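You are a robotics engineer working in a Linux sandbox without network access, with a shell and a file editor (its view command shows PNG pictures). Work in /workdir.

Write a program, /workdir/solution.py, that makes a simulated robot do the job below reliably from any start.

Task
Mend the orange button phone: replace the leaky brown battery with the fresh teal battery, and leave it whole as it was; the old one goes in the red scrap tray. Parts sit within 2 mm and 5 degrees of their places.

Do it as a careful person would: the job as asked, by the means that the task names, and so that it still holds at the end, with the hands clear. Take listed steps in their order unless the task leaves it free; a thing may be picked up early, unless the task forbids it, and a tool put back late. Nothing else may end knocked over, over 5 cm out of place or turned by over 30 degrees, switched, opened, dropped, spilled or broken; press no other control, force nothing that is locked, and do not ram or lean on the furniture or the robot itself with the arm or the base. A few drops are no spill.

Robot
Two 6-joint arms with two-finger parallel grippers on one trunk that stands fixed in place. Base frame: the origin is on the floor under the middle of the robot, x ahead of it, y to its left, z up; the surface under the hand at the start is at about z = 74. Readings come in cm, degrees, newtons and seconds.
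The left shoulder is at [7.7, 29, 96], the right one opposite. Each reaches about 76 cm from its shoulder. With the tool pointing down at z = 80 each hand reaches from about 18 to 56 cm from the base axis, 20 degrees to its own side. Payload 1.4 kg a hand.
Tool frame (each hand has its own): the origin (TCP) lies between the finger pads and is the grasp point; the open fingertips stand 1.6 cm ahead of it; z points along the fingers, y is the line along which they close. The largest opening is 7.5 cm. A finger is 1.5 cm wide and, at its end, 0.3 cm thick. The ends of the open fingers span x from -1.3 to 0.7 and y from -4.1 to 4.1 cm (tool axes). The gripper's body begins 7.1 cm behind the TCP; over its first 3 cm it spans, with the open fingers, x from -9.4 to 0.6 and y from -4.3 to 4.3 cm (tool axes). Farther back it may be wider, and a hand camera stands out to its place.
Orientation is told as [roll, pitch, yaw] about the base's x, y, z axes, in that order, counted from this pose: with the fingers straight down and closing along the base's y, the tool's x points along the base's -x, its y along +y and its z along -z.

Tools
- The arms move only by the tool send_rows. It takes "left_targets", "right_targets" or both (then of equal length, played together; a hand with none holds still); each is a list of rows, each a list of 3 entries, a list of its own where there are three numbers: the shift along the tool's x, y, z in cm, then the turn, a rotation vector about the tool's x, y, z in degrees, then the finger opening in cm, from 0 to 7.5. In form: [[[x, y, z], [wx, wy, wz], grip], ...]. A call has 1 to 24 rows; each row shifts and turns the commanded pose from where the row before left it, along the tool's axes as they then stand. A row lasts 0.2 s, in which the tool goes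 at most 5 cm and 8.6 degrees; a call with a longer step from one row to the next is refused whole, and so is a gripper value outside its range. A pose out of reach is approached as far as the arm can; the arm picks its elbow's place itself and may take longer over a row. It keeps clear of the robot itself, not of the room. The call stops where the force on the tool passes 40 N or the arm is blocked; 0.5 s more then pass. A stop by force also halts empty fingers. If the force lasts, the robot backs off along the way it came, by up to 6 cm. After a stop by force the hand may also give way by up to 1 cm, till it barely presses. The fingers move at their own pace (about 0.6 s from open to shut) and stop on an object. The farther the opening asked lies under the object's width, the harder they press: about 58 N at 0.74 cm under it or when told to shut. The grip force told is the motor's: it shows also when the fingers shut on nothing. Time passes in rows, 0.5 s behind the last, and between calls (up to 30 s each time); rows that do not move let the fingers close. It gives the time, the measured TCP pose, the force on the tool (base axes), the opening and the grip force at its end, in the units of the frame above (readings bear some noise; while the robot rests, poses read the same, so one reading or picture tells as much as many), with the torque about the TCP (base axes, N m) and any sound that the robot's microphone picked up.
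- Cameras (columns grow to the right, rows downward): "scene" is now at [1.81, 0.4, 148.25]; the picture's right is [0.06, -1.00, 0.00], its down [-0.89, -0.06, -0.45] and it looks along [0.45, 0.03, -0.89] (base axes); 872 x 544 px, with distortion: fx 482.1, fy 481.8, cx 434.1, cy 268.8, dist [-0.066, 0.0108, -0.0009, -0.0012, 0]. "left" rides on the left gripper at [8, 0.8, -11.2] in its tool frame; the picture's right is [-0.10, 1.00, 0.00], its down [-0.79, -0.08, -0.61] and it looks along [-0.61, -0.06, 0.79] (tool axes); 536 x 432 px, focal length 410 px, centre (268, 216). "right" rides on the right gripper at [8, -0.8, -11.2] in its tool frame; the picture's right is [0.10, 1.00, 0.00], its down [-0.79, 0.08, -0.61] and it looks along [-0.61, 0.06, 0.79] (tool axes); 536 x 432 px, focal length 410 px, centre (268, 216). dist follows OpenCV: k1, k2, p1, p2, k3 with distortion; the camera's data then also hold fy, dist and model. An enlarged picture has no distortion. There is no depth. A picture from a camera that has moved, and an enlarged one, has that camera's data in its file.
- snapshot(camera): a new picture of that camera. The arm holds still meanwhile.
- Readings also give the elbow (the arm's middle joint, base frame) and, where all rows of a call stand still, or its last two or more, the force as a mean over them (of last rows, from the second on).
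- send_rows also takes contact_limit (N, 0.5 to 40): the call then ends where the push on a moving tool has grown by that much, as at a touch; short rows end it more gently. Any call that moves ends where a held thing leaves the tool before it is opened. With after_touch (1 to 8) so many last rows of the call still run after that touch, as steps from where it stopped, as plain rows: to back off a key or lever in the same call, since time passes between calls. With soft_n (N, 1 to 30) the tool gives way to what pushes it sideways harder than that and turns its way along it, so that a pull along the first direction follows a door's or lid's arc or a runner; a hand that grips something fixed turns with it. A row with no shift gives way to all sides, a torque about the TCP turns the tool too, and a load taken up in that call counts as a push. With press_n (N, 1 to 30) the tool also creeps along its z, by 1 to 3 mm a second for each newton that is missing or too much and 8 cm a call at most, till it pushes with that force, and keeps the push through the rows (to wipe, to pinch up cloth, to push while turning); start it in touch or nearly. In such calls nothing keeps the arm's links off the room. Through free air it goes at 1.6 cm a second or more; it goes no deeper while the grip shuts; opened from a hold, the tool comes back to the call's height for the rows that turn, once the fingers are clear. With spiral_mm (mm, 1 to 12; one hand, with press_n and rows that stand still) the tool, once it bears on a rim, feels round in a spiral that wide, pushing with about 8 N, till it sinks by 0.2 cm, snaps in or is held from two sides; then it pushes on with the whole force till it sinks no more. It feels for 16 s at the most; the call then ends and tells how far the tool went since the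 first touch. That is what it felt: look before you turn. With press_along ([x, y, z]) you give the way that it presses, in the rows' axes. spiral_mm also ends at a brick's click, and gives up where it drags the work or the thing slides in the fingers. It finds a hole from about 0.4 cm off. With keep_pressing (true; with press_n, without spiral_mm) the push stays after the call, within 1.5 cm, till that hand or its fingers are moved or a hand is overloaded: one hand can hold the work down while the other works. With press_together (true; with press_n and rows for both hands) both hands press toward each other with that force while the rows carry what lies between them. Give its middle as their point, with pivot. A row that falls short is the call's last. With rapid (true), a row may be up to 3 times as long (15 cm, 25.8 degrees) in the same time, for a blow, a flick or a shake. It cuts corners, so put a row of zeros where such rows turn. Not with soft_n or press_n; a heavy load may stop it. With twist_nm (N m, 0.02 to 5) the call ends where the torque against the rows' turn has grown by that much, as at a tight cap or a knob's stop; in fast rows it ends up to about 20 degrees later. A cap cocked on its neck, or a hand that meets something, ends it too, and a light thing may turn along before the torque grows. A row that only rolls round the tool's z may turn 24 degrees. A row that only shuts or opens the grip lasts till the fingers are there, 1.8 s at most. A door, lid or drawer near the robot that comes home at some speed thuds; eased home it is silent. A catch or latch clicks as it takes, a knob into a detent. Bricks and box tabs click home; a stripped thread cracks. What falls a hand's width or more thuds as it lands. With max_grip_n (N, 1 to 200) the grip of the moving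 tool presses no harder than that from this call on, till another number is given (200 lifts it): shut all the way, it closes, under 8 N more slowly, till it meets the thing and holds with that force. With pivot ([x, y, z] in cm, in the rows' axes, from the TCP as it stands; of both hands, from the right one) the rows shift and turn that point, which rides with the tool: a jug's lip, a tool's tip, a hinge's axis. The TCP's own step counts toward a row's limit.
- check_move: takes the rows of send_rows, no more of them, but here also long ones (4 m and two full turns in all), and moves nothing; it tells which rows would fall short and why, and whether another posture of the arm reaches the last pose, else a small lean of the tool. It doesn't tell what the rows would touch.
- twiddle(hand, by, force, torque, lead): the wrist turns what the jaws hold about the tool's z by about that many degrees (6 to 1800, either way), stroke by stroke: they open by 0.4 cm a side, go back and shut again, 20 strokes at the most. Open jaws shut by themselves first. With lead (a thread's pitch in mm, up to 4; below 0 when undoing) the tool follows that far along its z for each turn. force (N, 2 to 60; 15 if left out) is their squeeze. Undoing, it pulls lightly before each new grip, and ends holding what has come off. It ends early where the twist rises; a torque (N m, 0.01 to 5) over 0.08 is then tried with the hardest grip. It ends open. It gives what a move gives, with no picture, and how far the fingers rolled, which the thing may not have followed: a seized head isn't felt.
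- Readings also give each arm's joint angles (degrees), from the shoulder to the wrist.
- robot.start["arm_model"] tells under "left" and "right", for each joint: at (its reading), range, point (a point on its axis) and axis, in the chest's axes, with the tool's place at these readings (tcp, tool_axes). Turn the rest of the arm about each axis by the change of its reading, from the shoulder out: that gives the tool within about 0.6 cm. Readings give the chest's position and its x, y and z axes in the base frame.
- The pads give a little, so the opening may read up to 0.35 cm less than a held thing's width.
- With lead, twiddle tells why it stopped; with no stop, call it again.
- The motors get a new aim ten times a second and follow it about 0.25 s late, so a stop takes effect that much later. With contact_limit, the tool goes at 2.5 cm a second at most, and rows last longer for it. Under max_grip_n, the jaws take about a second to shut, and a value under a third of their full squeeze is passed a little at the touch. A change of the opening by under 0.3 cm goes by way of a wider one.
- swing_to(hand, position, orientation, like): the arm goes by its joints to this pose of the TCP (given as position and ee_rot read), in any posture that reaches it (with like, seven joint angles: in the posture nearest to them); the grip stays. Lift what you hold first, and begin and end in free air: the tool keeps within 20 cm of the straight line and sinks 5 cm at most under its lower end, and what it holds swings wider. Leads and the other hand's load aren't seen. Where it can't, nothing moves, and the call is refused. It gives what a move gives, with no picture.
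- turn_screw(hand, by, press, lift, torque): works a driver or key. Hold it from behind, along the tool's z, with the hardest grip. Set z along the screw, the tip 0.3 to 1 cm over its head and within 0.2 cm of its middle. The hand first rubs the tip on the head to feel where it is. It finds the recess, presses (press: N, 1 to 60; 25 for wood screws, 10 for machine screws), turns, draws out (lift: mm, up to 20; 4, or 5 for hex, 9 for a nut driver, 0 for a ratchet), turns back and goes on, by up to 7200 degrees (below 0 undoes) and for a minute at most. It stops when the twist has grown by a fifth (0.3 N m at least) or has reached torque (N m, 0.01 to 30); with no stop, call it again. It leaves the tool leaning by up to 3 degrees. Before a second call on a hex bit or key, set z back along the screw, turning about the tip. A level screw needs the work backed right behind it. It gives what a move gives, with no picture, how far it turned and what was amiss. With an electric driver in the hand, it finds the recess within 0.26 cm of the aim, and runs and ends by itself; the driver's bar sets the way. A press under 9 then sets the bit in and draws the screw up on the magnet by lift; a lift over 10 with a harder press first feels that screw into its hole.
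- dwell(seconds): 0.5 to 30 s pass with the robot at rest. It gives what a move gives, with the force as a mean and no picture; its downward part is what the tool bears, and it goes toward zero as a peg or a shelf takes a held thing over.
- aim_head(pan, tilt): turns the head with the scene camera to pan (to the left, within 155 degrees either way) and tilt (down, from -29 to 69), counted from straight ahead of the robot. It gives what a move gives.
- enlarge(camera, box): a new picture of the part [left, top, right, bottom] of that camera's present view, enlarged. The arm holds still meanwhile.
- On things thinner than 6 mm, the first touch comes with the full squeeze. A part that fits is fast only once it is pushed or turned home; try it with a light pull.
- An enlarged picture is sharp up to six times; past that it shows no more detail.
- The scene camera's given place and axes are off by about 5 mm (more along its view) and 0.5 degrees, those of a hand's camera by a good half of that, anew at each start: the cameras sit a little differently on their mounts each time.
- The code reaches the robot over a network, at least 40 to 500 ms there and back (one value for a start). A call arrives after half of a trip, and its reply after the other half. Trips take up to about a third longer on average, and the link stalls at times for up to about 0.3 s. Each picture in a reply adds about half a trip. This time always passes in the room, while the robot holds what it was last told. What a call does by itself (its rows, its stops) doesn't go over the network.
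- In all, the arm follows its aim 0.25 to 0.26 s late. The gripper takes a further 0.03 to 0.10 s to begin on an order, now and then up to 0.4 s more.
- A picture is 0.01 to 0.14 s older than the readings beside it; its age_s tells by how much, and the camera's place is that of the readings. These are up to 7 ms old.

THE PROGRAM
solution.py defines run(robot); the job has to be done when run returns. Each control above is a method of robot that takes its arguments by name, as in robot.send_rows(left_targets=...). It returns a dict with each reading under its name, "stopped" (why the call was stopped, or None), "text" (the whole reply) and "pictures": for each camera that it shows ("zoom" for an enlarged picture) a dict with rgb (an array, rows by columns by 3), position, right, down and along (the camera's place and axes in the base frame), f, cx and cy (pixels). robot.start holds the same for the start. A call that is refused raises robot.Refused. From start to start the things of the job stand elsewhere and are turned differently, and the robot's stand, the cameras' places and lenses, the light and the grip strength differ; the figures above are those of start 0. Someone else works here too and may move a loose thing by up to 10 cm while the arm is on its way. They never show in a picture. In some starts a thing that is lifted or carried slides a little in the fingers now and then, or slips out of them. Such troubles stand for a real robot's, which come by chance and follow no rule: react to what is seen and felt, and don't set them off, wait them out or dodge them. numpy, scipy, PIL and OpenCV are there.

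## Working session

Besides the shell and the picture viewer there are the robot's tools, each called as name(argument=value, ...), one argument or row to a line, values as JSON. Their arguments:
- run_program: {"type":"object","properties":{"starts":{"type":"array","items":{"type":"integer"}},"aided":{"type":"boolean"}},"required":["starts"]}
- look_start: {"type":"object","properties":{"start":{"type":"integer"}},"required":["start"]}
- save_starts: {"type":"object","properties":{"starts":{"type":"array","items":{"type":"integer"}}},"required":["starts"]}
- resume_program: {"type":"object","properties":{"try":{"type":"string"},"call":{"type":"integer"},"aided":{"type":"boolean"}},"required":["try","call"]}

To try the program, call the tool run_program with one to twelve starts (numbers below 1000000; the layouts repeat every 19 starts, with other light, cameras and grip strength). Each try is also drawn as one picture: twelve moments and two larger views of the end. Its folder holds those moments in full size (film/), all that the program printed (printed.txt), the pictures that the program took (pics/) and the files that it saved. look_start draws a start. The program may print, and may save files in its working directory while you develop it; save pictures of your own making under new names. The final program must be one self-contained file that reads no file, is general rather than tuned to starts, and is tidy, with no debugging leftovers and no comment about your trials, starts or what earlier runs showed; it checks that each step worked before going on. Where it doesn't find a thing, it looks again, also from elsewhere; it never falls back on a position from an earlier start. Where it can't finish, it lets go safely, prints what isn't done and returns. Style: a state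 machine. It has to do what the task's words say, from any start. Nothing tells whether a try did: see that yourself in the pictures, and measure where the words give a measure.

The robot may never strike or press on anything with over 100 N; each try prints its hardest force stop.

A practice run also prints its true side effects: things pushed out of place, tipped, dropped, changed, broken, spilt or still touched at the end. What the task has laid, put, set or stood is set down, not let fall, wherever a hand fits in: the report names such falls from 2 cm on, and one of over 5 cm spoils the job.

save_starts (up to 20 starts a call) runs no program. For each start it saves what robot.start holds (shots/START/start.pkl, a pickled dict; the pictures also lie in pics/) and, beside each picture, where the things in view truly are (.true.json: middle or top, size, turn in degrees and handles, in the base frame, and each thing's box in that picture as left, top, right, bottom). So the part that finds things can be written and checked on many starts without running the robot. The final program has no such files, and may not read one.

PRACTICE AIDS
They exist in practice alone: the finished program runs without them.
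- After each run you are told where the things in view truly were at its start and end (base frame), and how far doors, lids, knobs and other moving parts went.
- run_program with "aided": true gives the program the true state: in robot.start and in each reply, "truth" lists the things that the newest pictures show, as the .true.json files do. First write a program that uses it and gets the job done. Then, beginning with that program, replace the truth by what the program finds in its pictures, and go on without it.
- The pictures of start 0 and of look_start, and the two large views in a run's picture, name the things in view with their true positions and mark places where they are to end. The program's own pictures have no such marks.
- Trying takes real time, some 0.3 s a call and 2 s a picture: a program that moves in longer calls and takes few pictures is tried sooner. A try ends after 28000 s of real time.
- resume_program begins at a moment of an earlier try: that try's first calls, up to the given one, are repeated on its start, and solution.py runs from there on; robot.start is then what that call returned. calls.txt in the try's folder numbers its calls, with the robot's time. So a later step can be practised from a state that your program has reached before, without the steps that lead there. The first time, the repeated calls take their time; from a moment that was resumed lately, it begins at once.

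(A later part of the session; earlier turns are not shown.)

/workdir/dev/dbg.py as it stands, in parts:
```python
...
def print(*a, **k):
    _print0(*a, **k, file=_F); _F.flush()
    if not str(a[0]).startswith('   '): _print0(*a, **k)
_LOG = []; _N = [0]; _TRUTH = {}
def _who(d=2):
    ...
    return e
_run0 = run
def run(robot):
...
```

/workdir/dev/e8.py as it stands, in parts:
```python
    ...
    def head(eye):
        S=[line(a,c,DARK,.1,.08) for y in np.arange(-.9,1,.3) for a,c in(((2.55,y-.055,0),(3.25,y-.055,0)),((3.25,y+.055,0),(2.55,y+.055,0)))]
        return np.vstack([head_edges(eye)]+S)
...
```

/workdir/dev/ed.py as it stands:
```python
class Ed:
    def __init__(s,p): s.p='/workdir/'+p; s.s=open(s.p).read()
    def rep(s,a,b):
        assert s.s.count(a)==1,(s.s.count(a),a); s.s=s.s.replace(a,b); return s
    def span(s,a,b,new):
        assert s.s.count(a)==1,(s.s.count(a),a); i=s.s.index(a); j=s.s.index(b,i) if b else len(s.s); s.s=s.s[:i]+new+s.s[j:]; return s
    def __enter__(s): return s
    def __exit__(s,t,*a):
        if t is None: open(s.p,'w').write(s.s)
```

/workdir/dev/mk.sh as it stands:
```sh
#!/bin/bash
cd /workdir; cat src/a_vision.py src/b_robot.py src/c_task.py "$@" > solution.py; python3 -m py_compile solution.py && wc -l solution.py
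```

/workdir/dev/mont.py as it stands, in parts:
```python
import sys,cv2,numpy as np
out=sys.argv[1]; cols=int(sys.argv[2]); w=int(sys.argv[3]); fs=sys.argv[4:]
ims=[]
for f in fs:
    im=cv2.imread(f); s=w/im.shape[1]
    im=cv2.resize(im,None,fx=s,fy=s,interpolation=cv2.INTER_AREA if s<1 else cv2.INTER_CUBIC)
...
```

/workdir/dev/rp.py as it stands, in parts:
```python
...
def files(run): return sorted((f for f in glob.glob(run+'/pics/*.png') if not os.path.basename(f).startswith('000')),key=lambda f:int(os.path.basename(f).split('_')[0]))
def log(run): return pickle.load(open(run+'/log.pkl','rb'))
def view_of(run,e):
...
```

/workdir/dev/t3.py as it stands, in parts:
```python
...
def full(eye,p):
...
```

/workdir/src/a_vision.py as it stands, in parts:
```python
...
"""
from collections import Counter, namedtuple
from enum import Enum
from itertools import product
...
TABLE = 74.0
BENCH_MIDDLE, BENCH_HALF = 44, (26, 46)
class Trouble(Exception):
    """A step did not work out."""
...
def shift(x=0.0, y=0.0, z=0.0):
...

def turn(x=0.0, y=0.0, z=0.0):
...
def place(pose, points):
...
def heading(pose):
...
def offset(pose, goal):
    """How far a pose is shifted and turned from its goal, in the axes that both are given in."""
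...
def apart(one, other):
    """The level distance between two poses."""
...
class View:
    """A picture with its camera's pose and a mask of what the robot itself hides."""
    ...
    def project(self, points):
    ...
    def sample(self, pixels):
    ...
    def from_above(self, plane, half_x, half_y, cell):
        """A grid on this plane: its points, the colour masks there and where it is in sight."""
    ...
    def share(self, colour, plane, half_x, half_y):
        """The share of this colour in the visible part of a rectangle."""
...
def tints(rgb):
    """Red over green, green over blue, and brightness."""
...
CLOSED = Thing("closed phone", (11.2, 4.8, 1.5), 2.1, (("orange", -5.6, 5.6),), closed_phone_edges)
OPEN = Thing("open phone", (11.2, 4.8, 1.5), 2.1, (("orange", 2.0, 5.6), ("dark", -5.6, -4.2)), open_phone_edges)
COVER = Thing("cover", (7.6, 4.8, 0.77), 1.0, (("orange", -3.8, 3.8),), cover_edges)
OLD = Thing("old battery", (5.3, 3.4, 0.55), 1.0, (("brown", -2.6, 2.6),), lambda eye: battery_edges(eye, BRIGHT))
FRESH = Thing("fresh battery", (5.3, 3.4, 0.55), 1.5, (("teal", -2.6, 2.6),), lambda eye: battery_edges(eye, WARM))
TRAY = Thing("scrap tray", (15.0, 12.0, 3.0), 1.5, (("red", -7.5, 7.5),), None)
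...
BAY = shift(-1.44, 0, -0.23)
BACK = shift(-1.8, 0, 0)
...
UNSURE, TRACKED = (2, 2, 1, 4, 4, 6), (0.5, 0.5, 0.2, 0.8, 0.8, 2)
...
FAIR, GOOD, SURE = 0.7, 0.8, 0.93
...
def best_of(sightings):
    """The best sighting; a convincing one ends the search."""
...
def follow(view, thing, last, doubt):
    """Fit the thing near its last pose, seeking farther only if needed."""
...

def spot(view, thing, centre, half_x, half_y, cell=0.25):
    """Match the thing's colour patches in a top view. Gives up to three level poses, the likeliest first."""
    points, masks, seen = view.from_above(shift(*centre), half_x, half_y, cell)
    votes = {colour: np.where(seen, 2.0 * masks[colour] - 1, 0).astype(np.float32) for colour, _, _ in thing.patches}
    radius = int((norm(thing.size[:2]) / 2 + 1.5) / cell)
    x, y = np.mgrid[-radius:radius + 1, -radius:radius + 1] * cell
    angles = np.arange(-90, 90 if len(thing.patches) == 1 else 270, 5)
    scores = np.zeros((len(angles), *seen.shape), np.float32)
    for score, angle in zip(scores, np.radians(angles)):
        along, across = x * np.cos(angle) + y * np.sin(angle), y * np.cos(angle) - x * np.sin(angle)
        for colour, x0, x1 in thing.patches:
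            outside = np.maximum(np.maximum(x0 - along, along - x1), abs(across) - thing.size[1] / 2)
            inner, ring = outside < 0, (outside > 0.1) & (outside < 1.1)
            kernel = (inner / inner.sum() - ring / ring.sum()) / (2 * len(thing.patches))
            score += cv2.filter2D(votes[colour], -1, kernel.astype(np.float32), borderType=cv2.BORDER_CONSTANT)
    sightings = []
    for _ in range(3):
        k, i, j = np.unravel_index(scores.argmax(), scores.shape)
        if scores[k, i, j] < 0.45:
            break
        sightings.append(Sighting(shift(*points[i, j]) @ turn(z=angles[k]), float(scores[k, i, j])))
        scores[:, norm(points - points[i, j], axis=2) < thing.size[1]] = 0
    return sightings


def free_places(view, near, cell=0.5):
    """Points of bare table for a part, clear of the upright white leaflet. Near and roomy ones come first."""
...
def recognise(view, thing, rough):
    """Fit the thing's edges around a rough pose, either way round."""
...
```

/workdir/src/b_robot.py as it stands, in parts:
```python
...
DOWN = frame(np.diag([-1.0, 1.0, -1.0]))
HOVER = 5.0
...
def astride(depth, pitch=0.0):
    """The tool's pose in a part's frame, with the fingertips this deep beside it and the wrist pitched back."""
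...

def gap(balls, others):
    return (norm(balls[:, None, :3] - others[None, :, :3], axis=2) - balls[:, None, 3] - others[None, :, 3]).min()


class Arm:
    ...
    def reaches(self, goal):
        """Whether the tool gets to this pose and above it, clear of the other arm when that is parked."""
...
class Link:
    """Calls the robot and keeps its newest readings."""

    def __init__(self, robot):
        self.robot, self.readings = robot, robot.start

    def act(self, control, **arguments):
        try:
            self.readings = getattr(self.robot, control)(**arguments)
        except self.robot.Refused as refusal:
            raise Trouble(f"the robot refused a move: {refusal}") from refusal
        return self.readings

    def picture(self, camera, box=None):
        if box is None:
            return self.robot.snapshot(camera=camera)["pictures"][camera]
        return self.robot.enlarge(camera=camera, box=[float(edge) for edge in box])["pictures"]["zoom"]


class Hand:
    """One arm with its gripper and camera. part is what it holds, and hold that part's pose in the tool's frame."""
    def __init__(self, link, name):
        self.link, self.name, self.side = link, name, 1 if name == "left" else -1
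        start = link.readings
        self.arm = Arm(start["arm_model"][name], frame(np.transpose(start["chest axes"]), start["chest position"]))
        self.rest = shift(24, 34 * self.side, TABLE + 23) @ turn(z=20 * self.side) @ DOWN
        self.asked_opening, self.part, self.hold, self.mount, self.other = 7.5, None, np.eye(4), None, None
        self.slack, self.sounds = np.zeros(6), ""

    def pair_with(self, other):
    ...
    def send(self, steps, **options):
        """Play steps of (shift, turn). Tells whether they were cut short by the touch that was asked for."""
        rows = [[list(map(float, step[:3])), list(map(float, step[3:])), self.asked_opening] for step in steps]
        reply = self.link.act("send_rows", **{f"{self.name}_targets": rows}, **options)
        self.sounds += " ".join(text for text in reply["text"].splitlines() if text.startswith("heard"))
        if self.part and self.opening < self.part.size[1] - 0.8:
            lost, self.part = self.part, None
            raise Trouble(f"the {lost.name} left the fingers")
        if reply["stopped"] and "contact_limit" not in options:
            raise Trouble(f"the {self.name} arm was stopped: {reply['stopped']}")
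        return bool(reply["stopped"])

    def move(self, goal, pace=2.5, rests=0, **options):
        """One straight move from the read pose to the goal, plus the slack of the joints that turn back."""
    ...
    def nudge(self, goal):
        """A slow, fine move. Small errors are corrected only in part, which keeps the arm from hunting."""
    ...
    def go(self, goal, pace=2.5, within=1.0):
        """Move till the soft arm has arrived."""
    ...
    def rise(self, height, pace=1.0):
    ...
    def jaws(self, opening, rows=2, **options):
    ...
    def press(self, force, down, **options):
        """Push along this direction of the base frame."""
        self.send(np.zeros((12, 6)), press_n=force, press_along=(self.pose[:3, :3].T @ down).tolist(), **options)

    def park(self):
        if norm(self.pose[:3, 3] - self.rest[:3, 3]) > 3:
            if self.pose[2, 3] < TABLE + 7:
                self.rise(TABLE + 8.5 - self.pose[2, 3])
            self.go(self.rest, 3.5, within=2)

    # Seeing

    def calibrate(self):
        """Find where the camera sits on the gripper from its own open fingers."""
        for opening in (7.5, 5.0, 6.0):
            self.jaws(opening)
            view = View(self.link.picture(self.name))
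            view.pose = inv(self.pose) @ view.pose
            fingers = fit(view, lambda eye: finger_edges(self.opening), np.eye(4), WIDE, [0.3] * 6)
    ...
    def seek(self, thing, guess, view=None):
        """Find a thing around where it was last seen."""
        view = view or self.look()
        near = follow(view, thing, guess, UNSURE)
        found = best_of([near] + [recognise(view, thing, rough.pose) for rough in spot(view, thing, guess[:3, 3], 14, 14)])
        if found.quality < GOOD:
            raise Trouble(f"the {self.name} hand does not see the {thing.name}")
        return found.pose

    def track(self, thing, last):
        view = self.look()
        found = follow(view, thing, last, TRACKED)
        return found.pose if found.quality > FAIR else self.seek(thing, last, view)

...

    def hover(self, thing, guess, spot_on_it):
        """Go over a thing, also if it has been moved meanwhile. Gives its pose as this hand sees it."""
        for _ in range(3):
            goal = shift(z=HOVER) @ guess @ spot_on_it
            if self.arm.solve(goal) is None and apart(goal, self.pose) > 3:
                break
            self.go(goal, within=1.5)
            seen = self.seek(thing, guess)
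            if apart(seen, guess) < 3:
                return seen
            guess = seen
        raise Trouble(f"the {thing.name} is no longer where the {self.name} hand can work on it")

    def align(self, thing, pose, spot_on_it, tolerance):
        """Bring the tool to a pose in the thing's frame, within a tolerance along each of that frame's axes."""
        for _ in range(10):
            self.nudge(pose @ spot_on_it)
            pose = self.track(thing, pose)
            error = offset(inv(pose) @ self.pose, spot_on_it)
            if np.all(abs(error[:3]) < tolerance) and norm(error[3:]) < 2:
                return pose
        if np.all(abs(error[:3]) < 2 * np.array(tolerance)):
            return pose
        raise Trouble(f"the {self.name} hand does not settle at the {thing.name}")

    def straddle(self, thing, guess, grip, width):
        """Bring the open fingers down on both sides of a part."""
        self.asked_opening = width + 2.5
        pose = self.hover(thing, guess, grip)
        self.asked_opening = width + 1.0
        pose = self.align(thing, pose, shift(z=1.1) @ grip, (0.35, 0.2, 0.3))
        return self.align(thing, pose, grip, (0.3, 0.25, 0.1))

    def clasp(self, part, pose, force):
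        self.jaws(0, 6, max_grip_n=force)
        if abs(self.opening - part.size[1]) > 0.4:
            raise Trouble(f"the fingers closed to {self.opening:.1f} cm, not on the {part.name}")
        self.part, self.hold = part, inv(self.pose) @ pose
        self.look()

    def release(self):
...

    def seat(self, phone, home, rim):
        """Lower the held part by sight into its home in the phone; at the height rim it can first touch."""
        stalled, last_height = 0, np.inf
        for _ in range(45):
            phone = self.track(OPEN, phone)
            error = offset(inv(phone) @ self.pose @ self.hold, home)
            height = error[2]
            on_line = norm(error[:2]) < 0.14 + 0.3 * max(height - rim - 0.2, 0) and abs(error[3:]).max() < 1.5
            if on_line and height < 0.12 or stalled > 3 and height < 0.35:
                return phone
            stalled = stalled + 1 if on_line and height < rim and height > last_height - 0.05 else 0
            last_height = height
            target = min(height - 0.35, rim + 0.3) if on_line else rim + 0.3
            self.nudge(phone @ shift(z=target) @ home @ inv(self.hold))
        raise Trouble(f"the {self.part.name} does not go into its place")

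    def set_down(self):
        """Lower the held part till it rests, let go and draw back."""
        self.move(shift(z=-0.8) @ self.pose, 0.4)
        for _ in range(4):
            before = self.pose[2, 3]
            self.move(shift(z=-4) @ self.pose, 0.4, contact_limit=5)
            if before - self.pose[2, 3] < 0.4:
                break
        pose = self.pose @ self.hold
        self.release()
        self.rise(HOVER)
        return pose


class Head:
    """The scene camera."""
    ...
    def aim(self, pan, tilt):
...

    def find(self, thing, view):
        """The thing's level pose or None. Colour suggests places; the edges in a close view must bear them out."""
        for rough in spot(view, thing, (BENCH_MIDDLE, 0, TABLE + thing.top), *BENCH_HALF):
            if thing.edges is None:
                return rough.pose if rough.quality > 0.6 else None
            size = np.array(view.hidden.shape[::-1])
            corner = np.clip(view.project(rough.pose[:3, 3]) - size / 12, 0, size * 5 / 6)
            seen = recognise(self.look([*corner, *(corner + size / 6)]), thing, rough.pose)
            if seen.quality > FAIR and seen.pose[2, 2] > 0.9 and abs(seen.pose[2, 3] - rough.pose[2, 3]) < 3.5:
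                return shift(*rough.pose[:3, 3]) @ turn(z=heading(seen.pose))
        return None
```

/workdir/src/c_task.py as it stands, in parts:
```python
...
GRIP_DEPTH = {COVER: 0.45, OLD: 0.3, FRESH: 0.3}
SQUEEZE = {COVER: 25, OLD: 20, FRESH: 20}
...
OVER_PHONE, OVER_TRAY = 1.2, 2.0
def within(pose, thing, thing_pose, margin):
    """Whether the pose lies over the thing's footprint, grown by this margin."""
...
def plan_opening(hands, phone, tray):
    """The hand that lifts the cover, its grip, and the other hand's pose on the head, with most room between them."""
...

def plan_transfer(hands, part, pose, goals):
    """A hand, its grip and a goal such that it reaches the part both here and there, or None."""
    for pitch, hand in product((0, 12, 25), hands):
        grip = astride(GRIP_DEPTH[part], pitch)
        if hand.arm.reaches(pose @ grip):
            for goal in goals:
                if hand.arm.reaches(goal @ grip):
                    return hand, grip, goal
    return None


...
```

View /workdir/runs/026_start0/film.png

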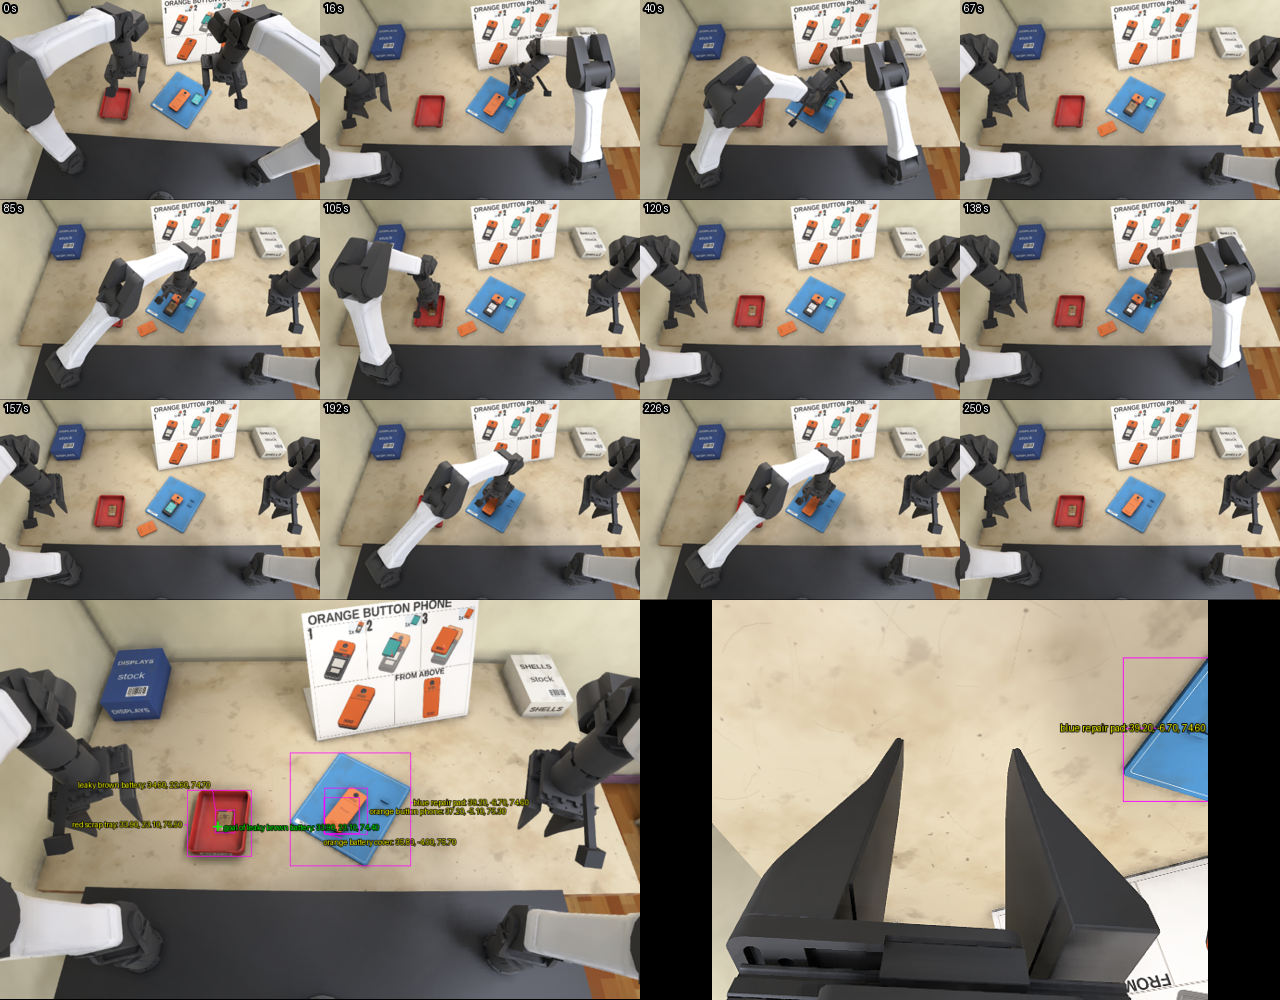

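```bash
cd /workdir; cp -r src v/src_bak1; python3 - <<'E'
import sys; sys.path.insert(0,'dev')
from ed import Ed
with Ed('src/a_vision.py') as e:
    e.rep('''def spot(view, thing, centre, half_x, half_y, cell=0.25):
    """Match the thing's colour patches in a top view. Gives up to three level poses, the likeliest first."""''',
'''def spot(view, thing, centre, half_x, half_y, least=0.45, cell=0.25):
    """Match the thing's colour patches in a top view. Gives level poses, the likeliest first."""''')
    e.rep("    for _ in range(3):\n        k, i, j","    for _ in range(8):\n        k, i, j")
    e.rep("if scores[k, i, j] < 0.45:","if scores[k, i, j] < least:")
with Ed('src/b_robot.py') as e:
    e.rep('''    """Calls the robot and keeps its newest readings."""

    def __init__(self, robot):
        self.robot, self.readings = robot, robot.start
''','''    """Calls the robot. Keeps its newest readings and what was last heard of the cover's catch."""

    def __init__(self, robot):
        self.robot, self.readings, self.catch = robot, robot.start, None
''')
    e.rep('''from refusal
        return self.readings''','''from refusal
        heard = " ".join(text for text in self.readings["text"].splitlines() if text.startswith("heard"))
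        self.catch = [self.catch, *re.findall("snap|pop", heard)][-1]
        return self.readings''')
    e.rep('''        self.slack, self.sounds = np.zeros(6), ""''','''        self.slack, self.way_out = np.zeros(6), None''')
    e.rep('''        self.sounds += " ".join(text for text in reply["text"].splitlines() if text.startswith("heard"))\n''','')
    e.span('''    def park(self):''','''    # Seeing''','''    def lift_off(self):
        """Take back any push, which the soft arm has stored in its command, and rise just clear."""
        start = self.pose[2, 3]
        for _ in range(10):
            self.move(shift(z=1) @ self.pose, 0.4)
            if self.pose[2, 3] > start + 0.8:
                return
        raise Trouble(f"the {self.name} hand does not come free")

    def park(self):
        if self.way_out is not None:
            way_out, self.way_out = self.way_out, None
            self.lift_off()
            self.go(way_out, 1.0)
        if norm(self.pose[:3, 3] - self.rest[:3, 3]) > 3:
            if self.pose[2, 3] < TABLE + 7:
                self.rise(TABLE + 8.5 - self.pose[2, 3])
            self.go(self.rest, 3.5, within=2)

''')
    e.span('''    def hover(self''','''    def align(''','''    def hover(self, thing, guess, spot_on_it):
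        """Go over a thing and give its pose as this hand sees it."""
        self.go(shift(z=HOVER) @ guess @ spot_on_it, within=1.5)
        return self.seek(thing, guess)

''')
    e.rep('''            pose = self.track(thing, pose)
            error = offset(inv(pose)''','''            pose = still(thing, pose, self.track(thing, pose))
            error = offset(inv(pose)''')
    e.span('''    def straddle(''','''    def clasp(''','''    def straddle(self, thing, pose, grip, width):
        """Bring the open fingers down on both sides of a part."""
        self.asked_opening = width + 1.0
        pose = self.align(thing, pose, shift(z=1.1) @ grip, (0.35, 0.2, 0.3))
        return self.align(thing, pose, grip, (0.3, 0.25, 0.1))

''')
    e.span('''    def seat(''','''    def set_down''','''    def seat(self, phone, home, rim, play):
        """Lower the held part by sight into the phone. It passes the height rim within this play of its home."""
        stalled, last_height = 0, np.inf
        for _ in range(40):
            phone = still(OPEN, phone, self.track(OPEN, phone))
            error = offset(inv(phone) @ self.pose @ self.hold, home)
            height = error[2]
            funnel = np.add(play, 0.3 * max(height - rim - 0.2, 0))
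            on_line = np.all(abs(error[:2]) < funnel) and abs(error[3:]).max() < 1.5
            if on_line and height < 0.12 or stalled > 3 and height < 0.35 or self.link.catch == "snap":
                return phone
            stalled = stalled + 1 if on_line and height < rim and height > last_height - 0.05 else 0
            last_height = height
            target = min(height - 0.35, rim + 0.3) if on_line else rim + 0.3
            self.nudge(phone @ shift(z=target) @ home @ inv(self.hold))
        raise Trouble(f"the {self.part.name} does not go into its place")

''')
    e.rep('''def gap(balls''','''def has_moved(before, after):
    error = offset(after, before)
    return norm(error[:2]) > 3 or abs(error[5]) > 20


def still(thing, before, after):
    """The newer pose, provided that the thing lies about where it did."""
    if has_moved(before, after):
        raise Trouble(f"the {thing.name} has moved")
    return after


def gap(balls''')
    e.span('''    def find(self, thing, view):''',None,'''    def find(self, thing, view, hints=()):
        """The thing's level pose or None. Hints and colour suggest places; the edges in a close view must agree."""
        suggested = spot(view, thing, (BENCH_MIDDLE, 0, TABLE + thing.top), *BENCH_HALF)
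        if thing.edges is None:
            return suggested[0].pose if suggested and suggested[0].quality > 0.6 else None
        size = np.array(view.hidden.shape[::-1])
        for rough in [*hints, *(each.pose for each in suggested)]:
            corner = np.clip(view.project(rough[:3, 3]) - size / 12, 0, size * 5 / 6)
            seen = recognise(self.look([*corner, *(corner + size / 6)]), thing, rough)
            if seen.quality > FAIR and seen.pose[2, 2] > 0.9 and abs(seen.pose[2, 3] - rough[2, 3]) < 3.5:
                return shift(*rough[:3, 3]) @ turn(z=heading(seen.pose))
        return None
''')
with Ed('src/a_vision.py') as e:
    e.rep("from collections import","import re\nfrom collections import")
with Ed('src/c_task.py') as e:
    e.span('def plan_transfer(',None,'''def grips_on(hands, part, pose):
    """The hands and grips that reach a part, the most upright first."""
    for way, pitch, hand in product((0, 180), (0, 12, 25), hands):
        grip = turn(z=way) @ astride(GRIP_DEPTH[part], pitch)
        if hand.arm.reaches(pose @ grip):
            yield hand, grip


def first_in_reach(hand, grip, goals):
    return next((goal for goal in goals if hand.arm.reaches(goal @ grip)), None)


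# ---------------------------------------------------------------- the job

State = Enum("State", "PREPARE SURVEY LIFT_COVER TAKE_PART PUT_ASIDE SCRAP_OLD SEAT_FRESH SEAT_COVER FASTEN_COVER "
                      "INSPECT RECOVER GIVE_UP DONE")
DELIVERY = {OLD: State.SCRAP_OLD, FRESH: State.SEAT_FRESH, COVER: State.SEAT_COVER}
HOME = {FRESH: BAY, COVER: BACK}
MOST_TROUBLES, MOST_IN_ONE_STATE = 20, 7


class Repair:
    """The job as a state machine. Each state has a method of its name, which gives the next state."""

    def __init__(self, robot):
        self.link = Link(robot)
        self.hands = right, left = Hand(self.link, "right"), Hand(self.link, "left")
        right.pair_with(left)
        left.pair_with(right)
        self.head = Head(self.link, self.hands)
        self.hand = right  # the one at work
        self.overview = self.phone = self.tray = None
        self.to_do = [OLD, FRESH, COVER]  # the parts that have yet to get to their places
        self.closed, self.cover_aside = True, False
        self.troubles, self.failed = Counter(), None

    def step(self, state):
        try:
            return getattr(self, state.name.lower())()
        except Trouble as trouble:
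            print(f"  trouble: {trouble}")
            self.troubles[state] += 1
            self.failed = state
            hopeless = sum(self.troubles.values()) >= MOST_TROUBLES or self.troubles[state] >= MOST_IN_ONE_STATE
            return State.GIVE_UP if hopeless else State.RECOVER

    # Helpers

    def locate(self, *things, hints=()):
        """The first of these things that is found, and its pose. The head looks round, then the hands do."""
        for hand in self.hands:
            hand.park()
        for pan, tilt in ((0, 62), (25, 58), (-25, 58)):
            self.head.aim(pan, tilt)
            view = self.head.look()
            self.overview = self.overview if pan else view
            for thing in things:
                pose = self.head.find(thing, view, hints)
                if pose is not None:
                    return thing, pose
        for hand, y in product(self.hands, (28, 8)):
            hand.other.park()
            hand.go(shift(38, y * hand.side, TABLE + 14) @ DOWN, within=2)
            view = hand.look()
            for thing in things:
                seen = search(view, thing, (36, y * hand.side, TABLE + thing.top), 20)
                if seen.quality > GOOD:
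                    hand.park()
                    return thing, seen.pose
        raise Trouble(f"the {things[0].name} is nowhere to be seen")

    def goals_for(self, part):
        if part is OLD:
            return [shift(*self.tray[:2, 3], TABLE + 1) @ turn(z=way + yaw) for yaw in (0, -25, 25, -50, 50) for way in (0, 180)]
        return [self.phone @ HOME[part]]

    def resting_place(self, hand, part, grip, shunned=()):
        """A free place that this grip reaches, and from which some hand can take the part on to its goal."""
        points = [point for point in free_places(self.overview, self.phone)
                  if all(apart(shift(*point), other) > 7 for other in shunned)]
        for yaws in ((0, 30, -30), (70, -70)):
            for point, yaw in product(points, yaws):
                pose = shift(*point) @ shift(z=part.size[2]) @ turn(z=heading(self.phone) + yaw)
                if hand.arm.reaches(pose @ grip) and self.direct_grip(part, pose):
                    return pose
        return None

    def direct_grip(self, part, pose):
        """A hand and a grip that take the part from here to its goal, or None."""
        return next(((hand, grip) for hand, grip in grips_on(self.hands, part, pose)
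                     if first_in_reach(hand, grip, self.goals_for(part)) is not None), None)

    def choose_grip(self, part, pose, aside):
        """A hand, its grip and the state that follows: straight to the goal, or else by way of a free place."""
        direct = None if aside else self.direct_grip(part, pose)
        if direct:
            return *direct, DELIVERY[part]
        for hand, grip in grips_on(self.hands, part, pose):
            if self.resting_place(hand, part, grip) is not None:
                return hand, grip, State.PUT_ASIDE
        raise Trouble(f"no hand can take the {part.name} to its place")

    def carry(self, goal):
        start = self.hand.pose @ self.hand.hold
        way = [shift(*point) for point in np.linspace(start[:3, 3], goal[:3, 3], 20)]
        room = OVER_TRAY if any(within(point, TRAY, self.tray, 6) for point in way) else OVER_PHONE
        self.hand.carry(goal, self.phone[2, 3] + room)

    def carry_to_phone(self, spot_on_it):
        """Bring the held part over the phone, also where that has been moved meanwhile."""
        for _ in range(3):
            self.carry(self.phone @ spot_on_it)
            before, self.phone = self.phone, self.hand.track(OPEN, self.phone)
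            if apart(before, self.phone) < 1.5:
                return
            if not self.hand.arm.reaches(self.phone @ spot_on_it @ inv(self.hand.hold)):
                break
        raise Trouble("the phone has moved out of the hand's reach")

    def cover_error(self):
        """How far the held cover is from its place."""
        self.phone = self.hand.track(OPEN, self.phone)
        return offset(inv(self.phone) @ self.hand.pose @ self.hand.hold, BACK)

    def check_battery(self):
        """Make sure, from close above, that the fresh battery lies flat in its bay."""
        view = self.hand.look()
        self.phone = self.hand.track(OPEN, self.phone, view)
        fresh = follow(view, FRESH, self.phone @ BAY, TRACKED)
        error = offset(inv(self.phone) @ fresh.pose, BAY) if fresh.quality > FAIR else np.full(6, np.inf)
        if np.any(abs(error) > (0.2, 0.2, 0.14, 2, 2, 4)):
            self.to_do = [FRESH, COVER]
            raise Trouble("the fresh battery does not lie in its bay")

    # States

    def prepare(self):
        for hand in self.hands:
            hand.park()
            hand.calibrate()
        return State.SURVEY

    def survey(self):
        """With both hands out of the way, see how things stand and choose the next step."""
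        _, self.tray = self.locate(TRAY)
        may_be_hidden = self.phone is not None and not self.cover_aside
        look, pose = self.locate(CLOSED, OPEN, COVER) if may_be_hidden else self.locate(CLOSED, OPEN)
        self.closed = look is CLOSED
        self.phone = self.phone if look is COVER else pose
        if not self.to_do:
            return State.INSPECT
        return State.LIFT_COVER if self.closed and FRESH in self.to_do else State.TAKE_PART

    def lift_cover(self):
        """One fingertip holds the phone's head down while the other hand pulls the cover off its catch."""
        lifter, grip, touch = plan_opening(self.hands, self.phone, self.tray)
        self.hand, holder, self.cover_aside = lifter, lifter.other, False
        holder.asked_opening, lifter.asked_opening = 5.0, 7.3
        standby = shift(2, 4 * holder.side) @ touch
        held = still(CLOSED, self.phone, holder.hover(CLOSED, self.phone, standby))
        holder.jaws(0, 3, max_grip_n=20)
        self.phone = still(CLOSED, self.phone, lifter.hover(CLOSED, self.phone, BACK @ grip))
        self.phone = lifter.straddle(CLOSED, self.phone, BACK @ grip, COVER.size[1])
        lifter.clasp(COVER, self.phone @ BACK, 30)
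        held = holder.track(CLOSED, held)
        holder.way_out = shift(z=HOVER) @ held @ standby
        holder.go(held @ shift(0.5, 0, 1.5) @ touch, 1.0)
        held = holder.align(CLOSED, held, shift(z=0.5) @ touch, (0.3, 0.4, 0.4))
        holder.press(10, -held[:3, 2], keep_pressing=True)
        lifter.move(shift(z=2.8) @ lifter.pose, 0.3)
        if self.link.catch != "pop" and self.cover_error()[2] < 0.6:
            raise Trouble("the cover does not come off")
        lifter.go(self.phone @ shift(-0.5, 3.5 * lifter.side, 2.3) @ BACK @ inv(lifter.hold), 0.7)
        holder.park()
        self.link.catch = "pop"
        return State.PUT_ASIDE

    def take_part(self):
        """Pick up the next part; first, though, a cover that lies astray."""
        aside = not self.closed and not self.cover_aside
        part = COVER if aside else self.to_do[0]
        _, pose = self.locate(part, hints=[self.phone @ BAY] if part is OLD and not self.closed else [])
        if part is OLD and within(pose, TRAY, self.tray, -1):
            self.to_do.remove(OLD)
            return State.SURVEY
        for _ in range(3):
            self.hand, grip, following = self.choose_grip(part, pose, aside)
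            hand = self.hand
            hand.other.park()
            hand.asked_opening = part.size[1] + 2.5
            if following in (State.SEAT_FRESH, State.SEAT_COVER) and not self.closed:
                self.phone = still(OPEN, self.phone, hand.hover(OPEN, self.phone, HOME[part] @ grip))
                if part is COVER:
                    self.check_battery()
            guess, pose = pose, hand.hover(part, pose, grip)
            if not has_moved(guess, pose):
                self.cover_aside = self.cover_aside and part is not COVER
                hand.clasp(part, hand.straddle(part, pose, grip, part.size[1]), SQUEEZE[part])
                return State.FASTEN_COVER if part is COVER and self.closed else following
        raise Trouble(f"the {part.name} does not stay in one place")

    def put_aside(self):
        hand, part, shunned = self.hand, self.hand.part, []
        while len(shunned) < 4 and (goal := self.resting_place(hand, part, inv(hand.hold), shunned)) is not None:
            self.carry(goal)
            if hand.look().share("table", goal @ shift(z=-part.size[2]), 4.2, 3.2) > 0.85:
                hand.set_down()
                self.cover_aside = self.cover_aside or part is COVER
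                return State.SURVEY
            shunned.append(goal)
        raise Trouble(f"there is no free place for the {part.name}")

    def scrap_old(self):
        hand = self.hand
        for _ in range(4):
            goal = first_in_reach(hand, inv(hand.hold), self.goals_for(OLD))
            if goal is None:
                break
            self.carry(goal)
            view, rim = hand.look(), shift(z=TRAY.size[2] - 1) @ goal
            if view.share("red", rim, 4.2, 3.7) > 0.95:
                laid = hand.set_down()
                if not within(hand.track(OLD, laid), OLD, laid, 0):
                    raise Trouble("the old battery has not stayed in the tray")
                self.to_do.remove(OLD)
                return State.SURVEY
            seen = spot(view, TRAY, rim[:3, 3], 16, 16, least=0.1)
            if not seen:
                break
            self.tray = seen[0].pose
        raise Trouble("the tray is no longer where the hand can get at it")

    def seat_fresh(self):
        self.carry_to_phone(BAY)
        self.phone = self.hand.seat(self.phone, BAY, 0.6, (0.14, 0.12))
        self.hand.release()
        self.hand.rise(3)
        self.check_battery()
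        self.to_do.remove(FRESH)
        return State.SURVEY

    def seat_cover(self):
        """The cover comes down a little short of the phone's head, so that it cannot catch on it."""
        self.carry_to_phone(shift(-1) @ BACK)
        self.phone = self.hand.seat(self.phone, shift(-0.25) @ BACK, 0.8, (0.22, 0.16))
        return State.FASTEN_COVER

    def fasten_cover(self):
        """Slide the cover home. Unless its catch is heard, press it and try it with a light pull."""
        hand = self.hand
        for force in (0, 0, 0, 8, 0, 0, 16):
            if self.link.catch == "snap":
                break
            self.cover_error()
            hand.nudge(self.phone @ shift(z=-0.1) @ BACK @ inv(hand.hold))
            if force:
                hand.press(force, -self.phone[:3, 2])
                hand.lift_off()
                if abs(self.cover_error()[2]) < 0.2:
                    self.link.catch = "snap"
                    hand.lower()
        if self.link.catch != "snap":
            raise Trouble("the cover's catch does not take")
        hand.release()
        hand.rise(3)
        self.to_do.remove(COVER)
        return State.SURVEY

    def inspect(self):
        if not self.closed:
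            self.to_do.append(COVER)
            raise Trouble("the phone is not closed")
        _, old = self.locate(OLD, hints=[])
        if not within(old, TRAY, self.tray, -1):
            self.to_do.append(OLD)
            raise Trouble("the old battery is not in the tray")
        print("The phone has its fresh battery and is closed; the old battery is in the scrap tray.")
        return State.DONE

    def recover(self):
        """Free the hands. A part that is surely loose goes to a free place; any other is set down where it is."""
        hand = self.hand
        hand.other.park()
        if hand.part and self.failed in (State.SCRAP_OLD, State.SEAT_FRESH, State.SEAT_COVER) and self.link.catch != "snap":
            return State.PUT_ASIDE
        if hand.part:
            hand.set_down()
        elif hand.pose[2, 3] < TABLE + 7:
            hand.jaws(min(max(hand.opening, hand.asked_opening) + 0.5, 7.5), 3)
        return State.SURVEY if all(each.mount is not None for each in self.hands) else State.PREPARE

    def give_up(self):
        for hand in (self.hand.other, self.hand):
            with suppress(Trouble):
                if hand.part:
                    hand.set_down()
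                hand.park()
        print("Not done:", ", ".join(f"the {part.name} is not in its place" for part in self.to_do) or "the last check")
        return State.DONE


def run(robot):
    repair, state = Repair(robot), State.PREPARE
    while state is not State.DONE:
        print(state.name)
        state = repair.step(state)
''')
with Ed('src/a_vision.py') as e:
    e.rep("from enum import","from contextlib import suppress\nfrom enum import")
    e.s+='''

def search(view, thing, centre, radius):
    """The best sighting of the thing around this point."""
    suggested = spot(view, thing, centre, radius, radius)
    return best_of(recognise(view, thing, rough.pose) if thing.edges else rough for rough in suggested)
'''
with Ed('src/b_robot.py') as e:
    e.rep('''        found = best_of([near] + [recognise(view, thing, rough.pose) for rough in spot(view, thing, guess[:3, 3], 14, 14)])
''','''        found = near if near.quality > SURE else best_of([near, search(view, thing, guess[:3, 3], 14)])
''')
    e.rep('''    def track(self, thing, last):
        view = self.look()''','''    def track(self, thing, last, view=None):
        view = view or self.look()''')
    e.span('''    def set_down(self)''','''        pose = self.pose @ self.hold
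        self.release()''','''    def lower(self):
        """Lower the held part till it rests."""
        self.move(shift(z=-0.8) @ self.pose, 0.4)
        for _ in range(4):
            before = self.pose[2, 3]
            self.move(shift(z=-4) @ self.pose, 0.4, contact_limit=5)
            if before - self.pose[2, 3] < 0.4:
                break

    def set_down(self):
        self.lower()
''')
with Ed('dev/dbg.py') as e:
    e.rep("_run0 = run","""_share0 = View.share
def _share(self, colour, *a):
    s = _share0(self, colour, *a); print('    #%d share %s %.2f' % (self.n, colour, s)); return s
View.share = _share
_run0 = run""")
    e.rep("""    if not str(a[0]).startswith('   '): _print0(*a, **k)""","""    if not str(a[0]).startswith('   ') and not str(a[0]).isupper(): _print0(*a, **k)""")
    e.rep("_LOG = [];","_LOG = []; ") if False else None
E
dev/mk.sh dev/dbg.py; python3 --version
```

```text
1184 solution.py
Python 3.13.15
```

run_program(
  starts=[38,39,40,41],
  aided=true,
)

```text
start 38: the program ran to its end; ended at 420 s after 334 calls; force stops 0; side effects: none; picture: runs/027_start38/film.png
truly, at the start (base frame, cm): orange button phone middle [37.4, -5.7, 75.3], turned -124.0 degrees; fresh teal battery middle [38.5, -13.6, 75.6], turned -122.0 degrees; orange battery cover middle [35.9, -4.7, 75.7], turned -124.0 degrees; scrap top [33.9, 23.1, 74.4], turned -90.0 degrees; blue repair pad middle [39.2, -6.7, 74.6], turned -122.0 degrees; red scrap tray middle [33.9, 23.1, 75.5], turned -90.0 degrees; battery leaflet middle [71.4, -16.7, 87.3], turned -77.0 degrees
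truly, at the end (base frame, cm): orange button phone middle [36.8, -5.8, 75.3], turned -123.0 degrees; orange battery cover middle [35.3, -4.8, 75.7], turned -123.0 degrees; leaky brown battery middle [33.8, 23.5, 74.7], turned -91.0 degrees; scrap top [33.9, 23.1, 74.4], turned -90.0 degrees; red scrap tray middle [33.9, 23.1, 75.5], turned -90.0 degrees; blue repair pad middle [39.2, -6.7, 74.6], turned -122.0 degrees
  trouble: the old battery is nowhere to be seen
  trouble: the old battery is nowhere to be seen
  trouble: the old battery is nowhere to be seen
  trouble: the old battery is nowhere to be seen
  trouble: the old battery is nowhere to be seen
  trouble: the old battery is nowhere to be seen
  trouble: the old battery is nowhere to be seen
Not done: the last check
pictures 158

start 39: the program ran to its end; ended at 414 s after 338 calls; force stops 0; side effects: none; picture: runs/027_start39/film.png
truly, at the start (base frame, cm): orange button phone middle [37.1, -4.2, 75.3], turned -127.0 degrees; fresh teal battery middle [37.8, -16.9, 75.6], turned -115.0 degrees; orange battery cover middle [35.7, -3.1, 75.7], turned -127.0 degrees; scrap top [27.7, 19.2, 74.4], turned -91.0 degrees; red scrap tray middle [27.7, 19.2, 75.5], turned -91.0 degrees; blue repair pad middle [37.7, -10.0, 74.6], turned -115.0 degrees; battery leaflet middle [69.7, -0.2, 87.3], turned -95.0 degrees
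truly, at the end (base frame, cm): orange button phone middle [36.8, -4.1, 75.3], turned -127.0 degrees; orange battery cover middle [35.4, -3.0, 75.7], turned -127.0 degrees; leaky brown battery middle [27.1, 19.8, 74.7], turned -89.0 degrees; scrap top [27.7, 19.2, 74.4], turned -91.0 degrees; red scrap tray middle [27.7, 19.2, 75.5], turned -91.0 degrees; blue repair pad middle [37.7, -10.0, 74.6], turned -115.0 degrees
  trouble: the old battery is nowhere to be seen
  trouble: the old battery is nowhere to be seen
  trouble: the old battery is nowhere to be seen
  trouble: the old battery is nowhere to be seen
  trouble: the old battery is nowhere to be seen
  trouble: the old battery is nowhere to be seen
  trouble: the old battery is nowhere to be seen
Not done: the last check
pictures 160

start 40: the program ran to its end; ended at 568 s after 420 calls; force stops 0; side effects: none; picture: runs/027_start40/film.png
truly, at the start (base frame, cm): orange button phone middle [42.8, -2.8, 75.3], turned -113.0 degrees; fresh teal battery middle [46.6, -13.8, 75.6], turned -98.0 degrees; orange battery cover middle [41.2, -2.1, 75.7], turned -113.0 degrees; scrap top [56.4, 14.7, 74.4], turned -77.0 degrees; blue repair pad middle [44.5, -7.2, 74.6], turned -98.0 degrees; red scrap tray middle [56.4, 14.7, 75.5], turned -77.0 degrees
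truly, at the end (base frame, cm): orange button phone middle [42.8, -2.7, 75.3], turned -112.0 degrees; fresh teal battery middle [46.6, -13.8, 75.6], turned -98.0 degrees; orange battery cover middle [43.0, 11.2, 74.4], turned -113.0 degrees; leaky brown battery middle [57.8, 15.3, 74.7], turned 139.0 degrees; scrap top [56.4, 14.7, 74.4], turned -77.0 degrees; blue repair pad middle [44.5, -7.2, 74.6], turned -98.0 degrees; red scrap tray middle [56.4, 14.7, 75.5], turned -77.0 degrees
  trouble: the left hand does not see the old battery
  trouble: the old battery is nowhere to be seen
  trouble: the old battery is nowhere to be seen
  trouble: the old battery is nowhere to be seen
  trouble: the old battery is nowhere to be seen
  trouble: the old battery is nowhere to be seen
  trouble: the old battery is nowhere to be seen
  trouble: the old battery is nowhere to be seen
Not done: the old battery is not in its place, the fresh battery is not in its place, the cover is not in its place
pictures 295

start 41: the program ran to its end; ended at 284 s after 231 calls; force stops 0; side effects: none; picture: runs/027_start41/film.png
truly, at the start (base frame, cm): orange button phone middle [38.1, -11.9, 75.3], turned -75.0 degrees; fresh teal battery middle [39.3, -17.6, 75.6], turned -72.0 degrees; orange battery cover middle [36.4, -12.4, 75.7], turned -75.0 degrees; scrap top [37.7, 18.1, 74.4], turned -111.0 degrees; blue repair pad middle [34.5, -12.6, 74.6], turned -72.0 degrees; red scrap tray middle [37.7, 18.1, 75.5], turned -111.0 degrees; battery leaflet middle [63.7, -12.1, 87.3], turned -87.0 degrees
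truly, at the end (base frame, cm): orange button phone middle [37.9, -12.0, 75.3], turned -76.0 degrees; fresh teal battery middle [36.4, -12.4, 75.6], turned -76.0 degrees; orange battery cover middle [36.1, -12.5, 75.7], turned -76.0 degrees; leaky brown battery middle [38.5, 16.5, 74.7], turned -42.0 degrees; scrap top [37.7, 18.1, 74.4], turned -111.0 degrees; red scrap tray middle [37.7, 18.1, 75.5], turned -111.0 degrees; blue repair pad middle [34.5, -12.6, 74.6], turned -72.0 degrees
The phone has its fresh battery and is closed; the old battery is in the scrap tray.
pictures 110
```

```bash
cd /workdir; for s in 38 39 40 41; do echo == $s; grep -n -e 'spot old' -e 'recognise old' runs/027_start$s/log.txt | head -5 | cut -c1-200; done; sed -n '/^SCRAP_OLD/,/^RECOVER/p' runs/027_start40/log.txt | cut -c1-200 | head -60
```

```text
== 38
88:    #22 spot old battery []
89:    #23 recognise old battery q1.00 [ 35.96  -4.84  75.36  -1.74  -0.33 -34.06] find<locate<take_part
376:    #92 spot old battery []
377:    #93 spot old battery []
378:    #94 spot old battery []
== 39
100:    #26 spot old battery []
101:    #27 recognise old battery q1.00 [ 35.27  -3.08  75.86  -0.97  -0.44 -36.71] find<locate<take_part
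361:    #94 spot old battery []
362:    #95 spot old battery []
363:    #96 spot old battery []
== 40
88:    #20 spot old battery [(0.82, array([ 20.75, -38.75, -90.  ])), (0.79, array([ 20.75,  10.75, -90.  ])), (0.77, array([ 20.75, -31.  , -90.  ])), (0.77, array([ 20.75,  23.25, -90.  ])), (0.75, 
89:    #21 recognise old battery q1.00 [ 41.57  -1.65  75.34  -1.23  -0.04 -22.75] find<locate<take_part
127:    #29 spot old battery []
138:    #34 spot old battery [(0.82, array([ 20.75, -38.75, -90.  ])), (0.79, array([ 20.75,  10.75, -90.  ])), (0.77, array([ 20.75,  -2.  , -90.  ])), (0.76, array([ 20.75, -31.  , -90.  ])), (0.75,
139:    #35 recognise old battery q0.62 [ 42.9   -1.87  75.58   1.56   2.68 -21.81] find<locate<take_part
== 41
102:    #27 spot old battery []
103:    #28 recognise old battery q0.98 [ 36.56 -13.13  75.84   0.54  -0.16  14.23] find<locate<take_part
438:    #107 spot old battery []
439:    #108 spot old battery []
440:    #109 spot old battery [(0.54, array([38.  , 16.25, 45.  ]))]
SCRAP_OLD
      L t109 move<go<carry n6 by [-0.21 -0.13 -3.11  0.21 -0.58  0.01] -> [41.46, -2.64, 79.84] [-1.0, 0.0, -20.1] F [3.1, -2.8, -0.1] w 3.34  
        TRUE orange button phone [42.8, -2.7, 75.3] -22.0 0 [74.6, 76.1]
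        TRUE leaky brown battery [41.6, -2.4, 77.9] -22.0 0 [77.6, 78.2]
    #26 follow old battery q0.93 [ 41.5   -2.68  78.53  -0.98   0.43 -19.75] look<carry<carry
      L t114 move<go<carry n17 by [ 10.78  17.6    0.09  -0.34   1.51 110.5 ] -> [56.86, 15.73, 79.25] [-1.1, -0.3, -130.3] F [-5.5, 0.8, -0.9] w 3.34  
        TRUE leaky brown battery [57.0, 15.5, 77.7] 228.0 1 [77.4, 78.0]
      L t115 move<go<carry n1 by [ 0.11  0.61 -1.22 -1.77 -0.01  0.05] -> [57.41, 15.48, 80.2] [0.5, -0.2, -130.8] F [5.6, -2.5, -0.5] w 3.34  
        TRUE leaky brown battery [57.6, 15.2, 78.6] 227.0 1 [78.3, 78.9]
        TRUE leaky brown battery [57.6, 15.2, 78.6] 227.0 1 [78.3, 79.0]
    #27 follow old battery q0.90 [  57.38   15.42   78.87   -0.11   -0.6  -130.36] look<carry<carry
    #28 follow old battery q0.89 [  57.37   15.41   78.86   -0.27   -0.58 -130.34] look<scrap_old<step
    #28 share red 1.00
      L t117 move<lower<set_down n4 by [-0.06 -0.18  1.42  0.58 -0.22 -0.  ] -> [57.6, 15.43, 79.68] [0.9, 0.0, -130.8] F [1.4, -0.2, 0.1] w 3.34  
        TRUE leaky brown battery [57.8, 15.2, 78.1] 227.0 1 [77.8, 78.5]
      L t118 move<lower<set_down n11 by [-0.   -0.06  4.   -0.    0.    0.  ] -> [57.54, 15.48, 79.66] [0.6, -0.1, -130.7] F [-2.8, 1.8, -0.1] w 3.34 stopped in row 2 (left hand): the force on the too
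        TRUE leaky brown battery [57.7, 15.3, 78.1] 227.0 1 [77.8, 78.5]
      L t120 jaws<release<set_down n3 by [0. 0. 0. 0. 0. 0.] -> [57.58, 15.44, 79.79] [0.8, 0.0, -130.8] F [-2.1, 0.1, -0.4] w 4.1  
        TRUE leaky brown battery [57.8, 15.3, 74.7] 229.0 0 [74.4, 74.9]
      L t122 move<go<rise n6 by [ 0.08  0.28 -5.62 -0.58  0.22  0.  ] -> [57.72, 15.36, 85.24] [1.5, 0.2, -130.8] F [5.5, -2.6, 0.4] w 4.1  
    #29 follow old battery q0.19 [  57.33   15.43   78.34   -0.12   -0.67 -129.25] track<scrap_old<step
    #29 follow old battery q0.31 [  58.13   16.09   76.82   -2.48   -0.59 -132.98] seek<track<scrap_old
    #29 spot old battery []
  trouble: the left hand does not see the old battery
RECOVER
```

```bash
cd /workdir; cat > dev/t22.py <<'E'
exec(open('/workdir/dev/rp.py').read())
for run in sys.argv[1:]:
    L=log(run); done=set()
    for e in L:
        if e['thing']=='old battery' and e['q']>.85:
            cam=os.path.basename(files(run)[e['n']-1]).split('_')[1][:-4]; key=(cam,round(e['pose'][1,3]/15))
            if key in done: continue
            done.add(key); v=view_of(run,e)
            pts,m,seen=v.from_above(e['pose'],2.2,1.5,.1); w,y,b=tints(v.sample(v.project(pts)))
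            print(run[-11:],e['n'],cam,'warm',np.percentile(w[seen],[10,50,90]),'yellow',np.percentile(y[seen],[10,50,90]),'bright',np.percentile(b[seen],[10,50,90]).round(),'share %.2f'%m['brown'][seen].mean())
E
python3 dev/t22.py runs/026_start0 runs/027_start{38,39,40,41}; cd runs; python3 ../dev/mont.py ../v/m.jpg 2 872 $(ls 027_start38/pics/*scene.png | tail -3 | head -1) $(ls 027_start40/pics/*scene.png | tail -3 | head -1)  $(ls 027_start41/pics/*zoom.png | tail -1) $(ls 027_start38/pics/*left.png | tail -1)
```

```text
/026_start0 22 left warm [0.05 0.18 0.2 ] yellow [0.12 0.3  0.36] bright [ 76. 103. 128.] share 0.39
/026_start0 28 left warm [0.03 0.17 0.21] yellow [0.14 0.34 0.41] bright [ 37.  69. 116.] share 0.53
027_start38 23 zoom warm [0.06 0.18 0.19] yellow [0.11 0.21 0.23] bright [ 99. 127. 132.] share 0.00
027_start38 24 left warm [0.12 0.25 0.27] yellow [0.13 0.32 0.39] bright [ 76.  95. 124.] share 0.51
027_start38 29 left warm [0.11 0.24 0.28] yellow [0.14 0.36 0.42] bright [ 35.  65. 108.] share 0.70
027_start39 27 zoom warm [0.05 0.18 0.19] yellow [0.11 0.2  0.23] bright [ 97. 126. 132.] share 0.00
027_start39 28 left warm [0.16 0.29 0.32] yellow [0.22 0.4  0.46] bright [ 70.  93. 120.] share 0.78
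027_start39 34 left warm [0.15 0.28 0.31] yellow [0.2  0.39 0.45] bright [ 39.  72. 115.] share 0.79
027_start40 21 zoom warm [0.13 0.23 0.25] yellow [0.14 0.26 0.28] bright [105. 131. 138.] share 0.00
027_start40 22 left warm [0.05 0.18 0.2 ] yellow [0.1  0.3  0.36] bright [ 63.  89. 102.] share 0.37
027_start40 27 left warm [0.02 0.15 0.2 ] yellow [0.09 0.22 0.34] bright [35. 51. 82.] share 0.23
027_start41 28 zoom warm [0.07 0.2  0.21] yellow [0.17 0.27 0.3 ] bright [ 95. 119. 125.] share 0.00
027_start41 29 right warm [0.13 0.24 0.25] yellow [0.23 0.36 0.4 ] bright [ 76. 100. 112.] share 0.76
027_start41 38 right warm [0.11 0.23 0.27] yellow [0.27 0.42 0.5 ] bright [36. 52. 72.] share 0.85
027_start41 110 zoom warm [0.09 0.23 0.25] yellow [0.19 0.34 0.37] bright [ 80. 106. 113.] share 0.65
```

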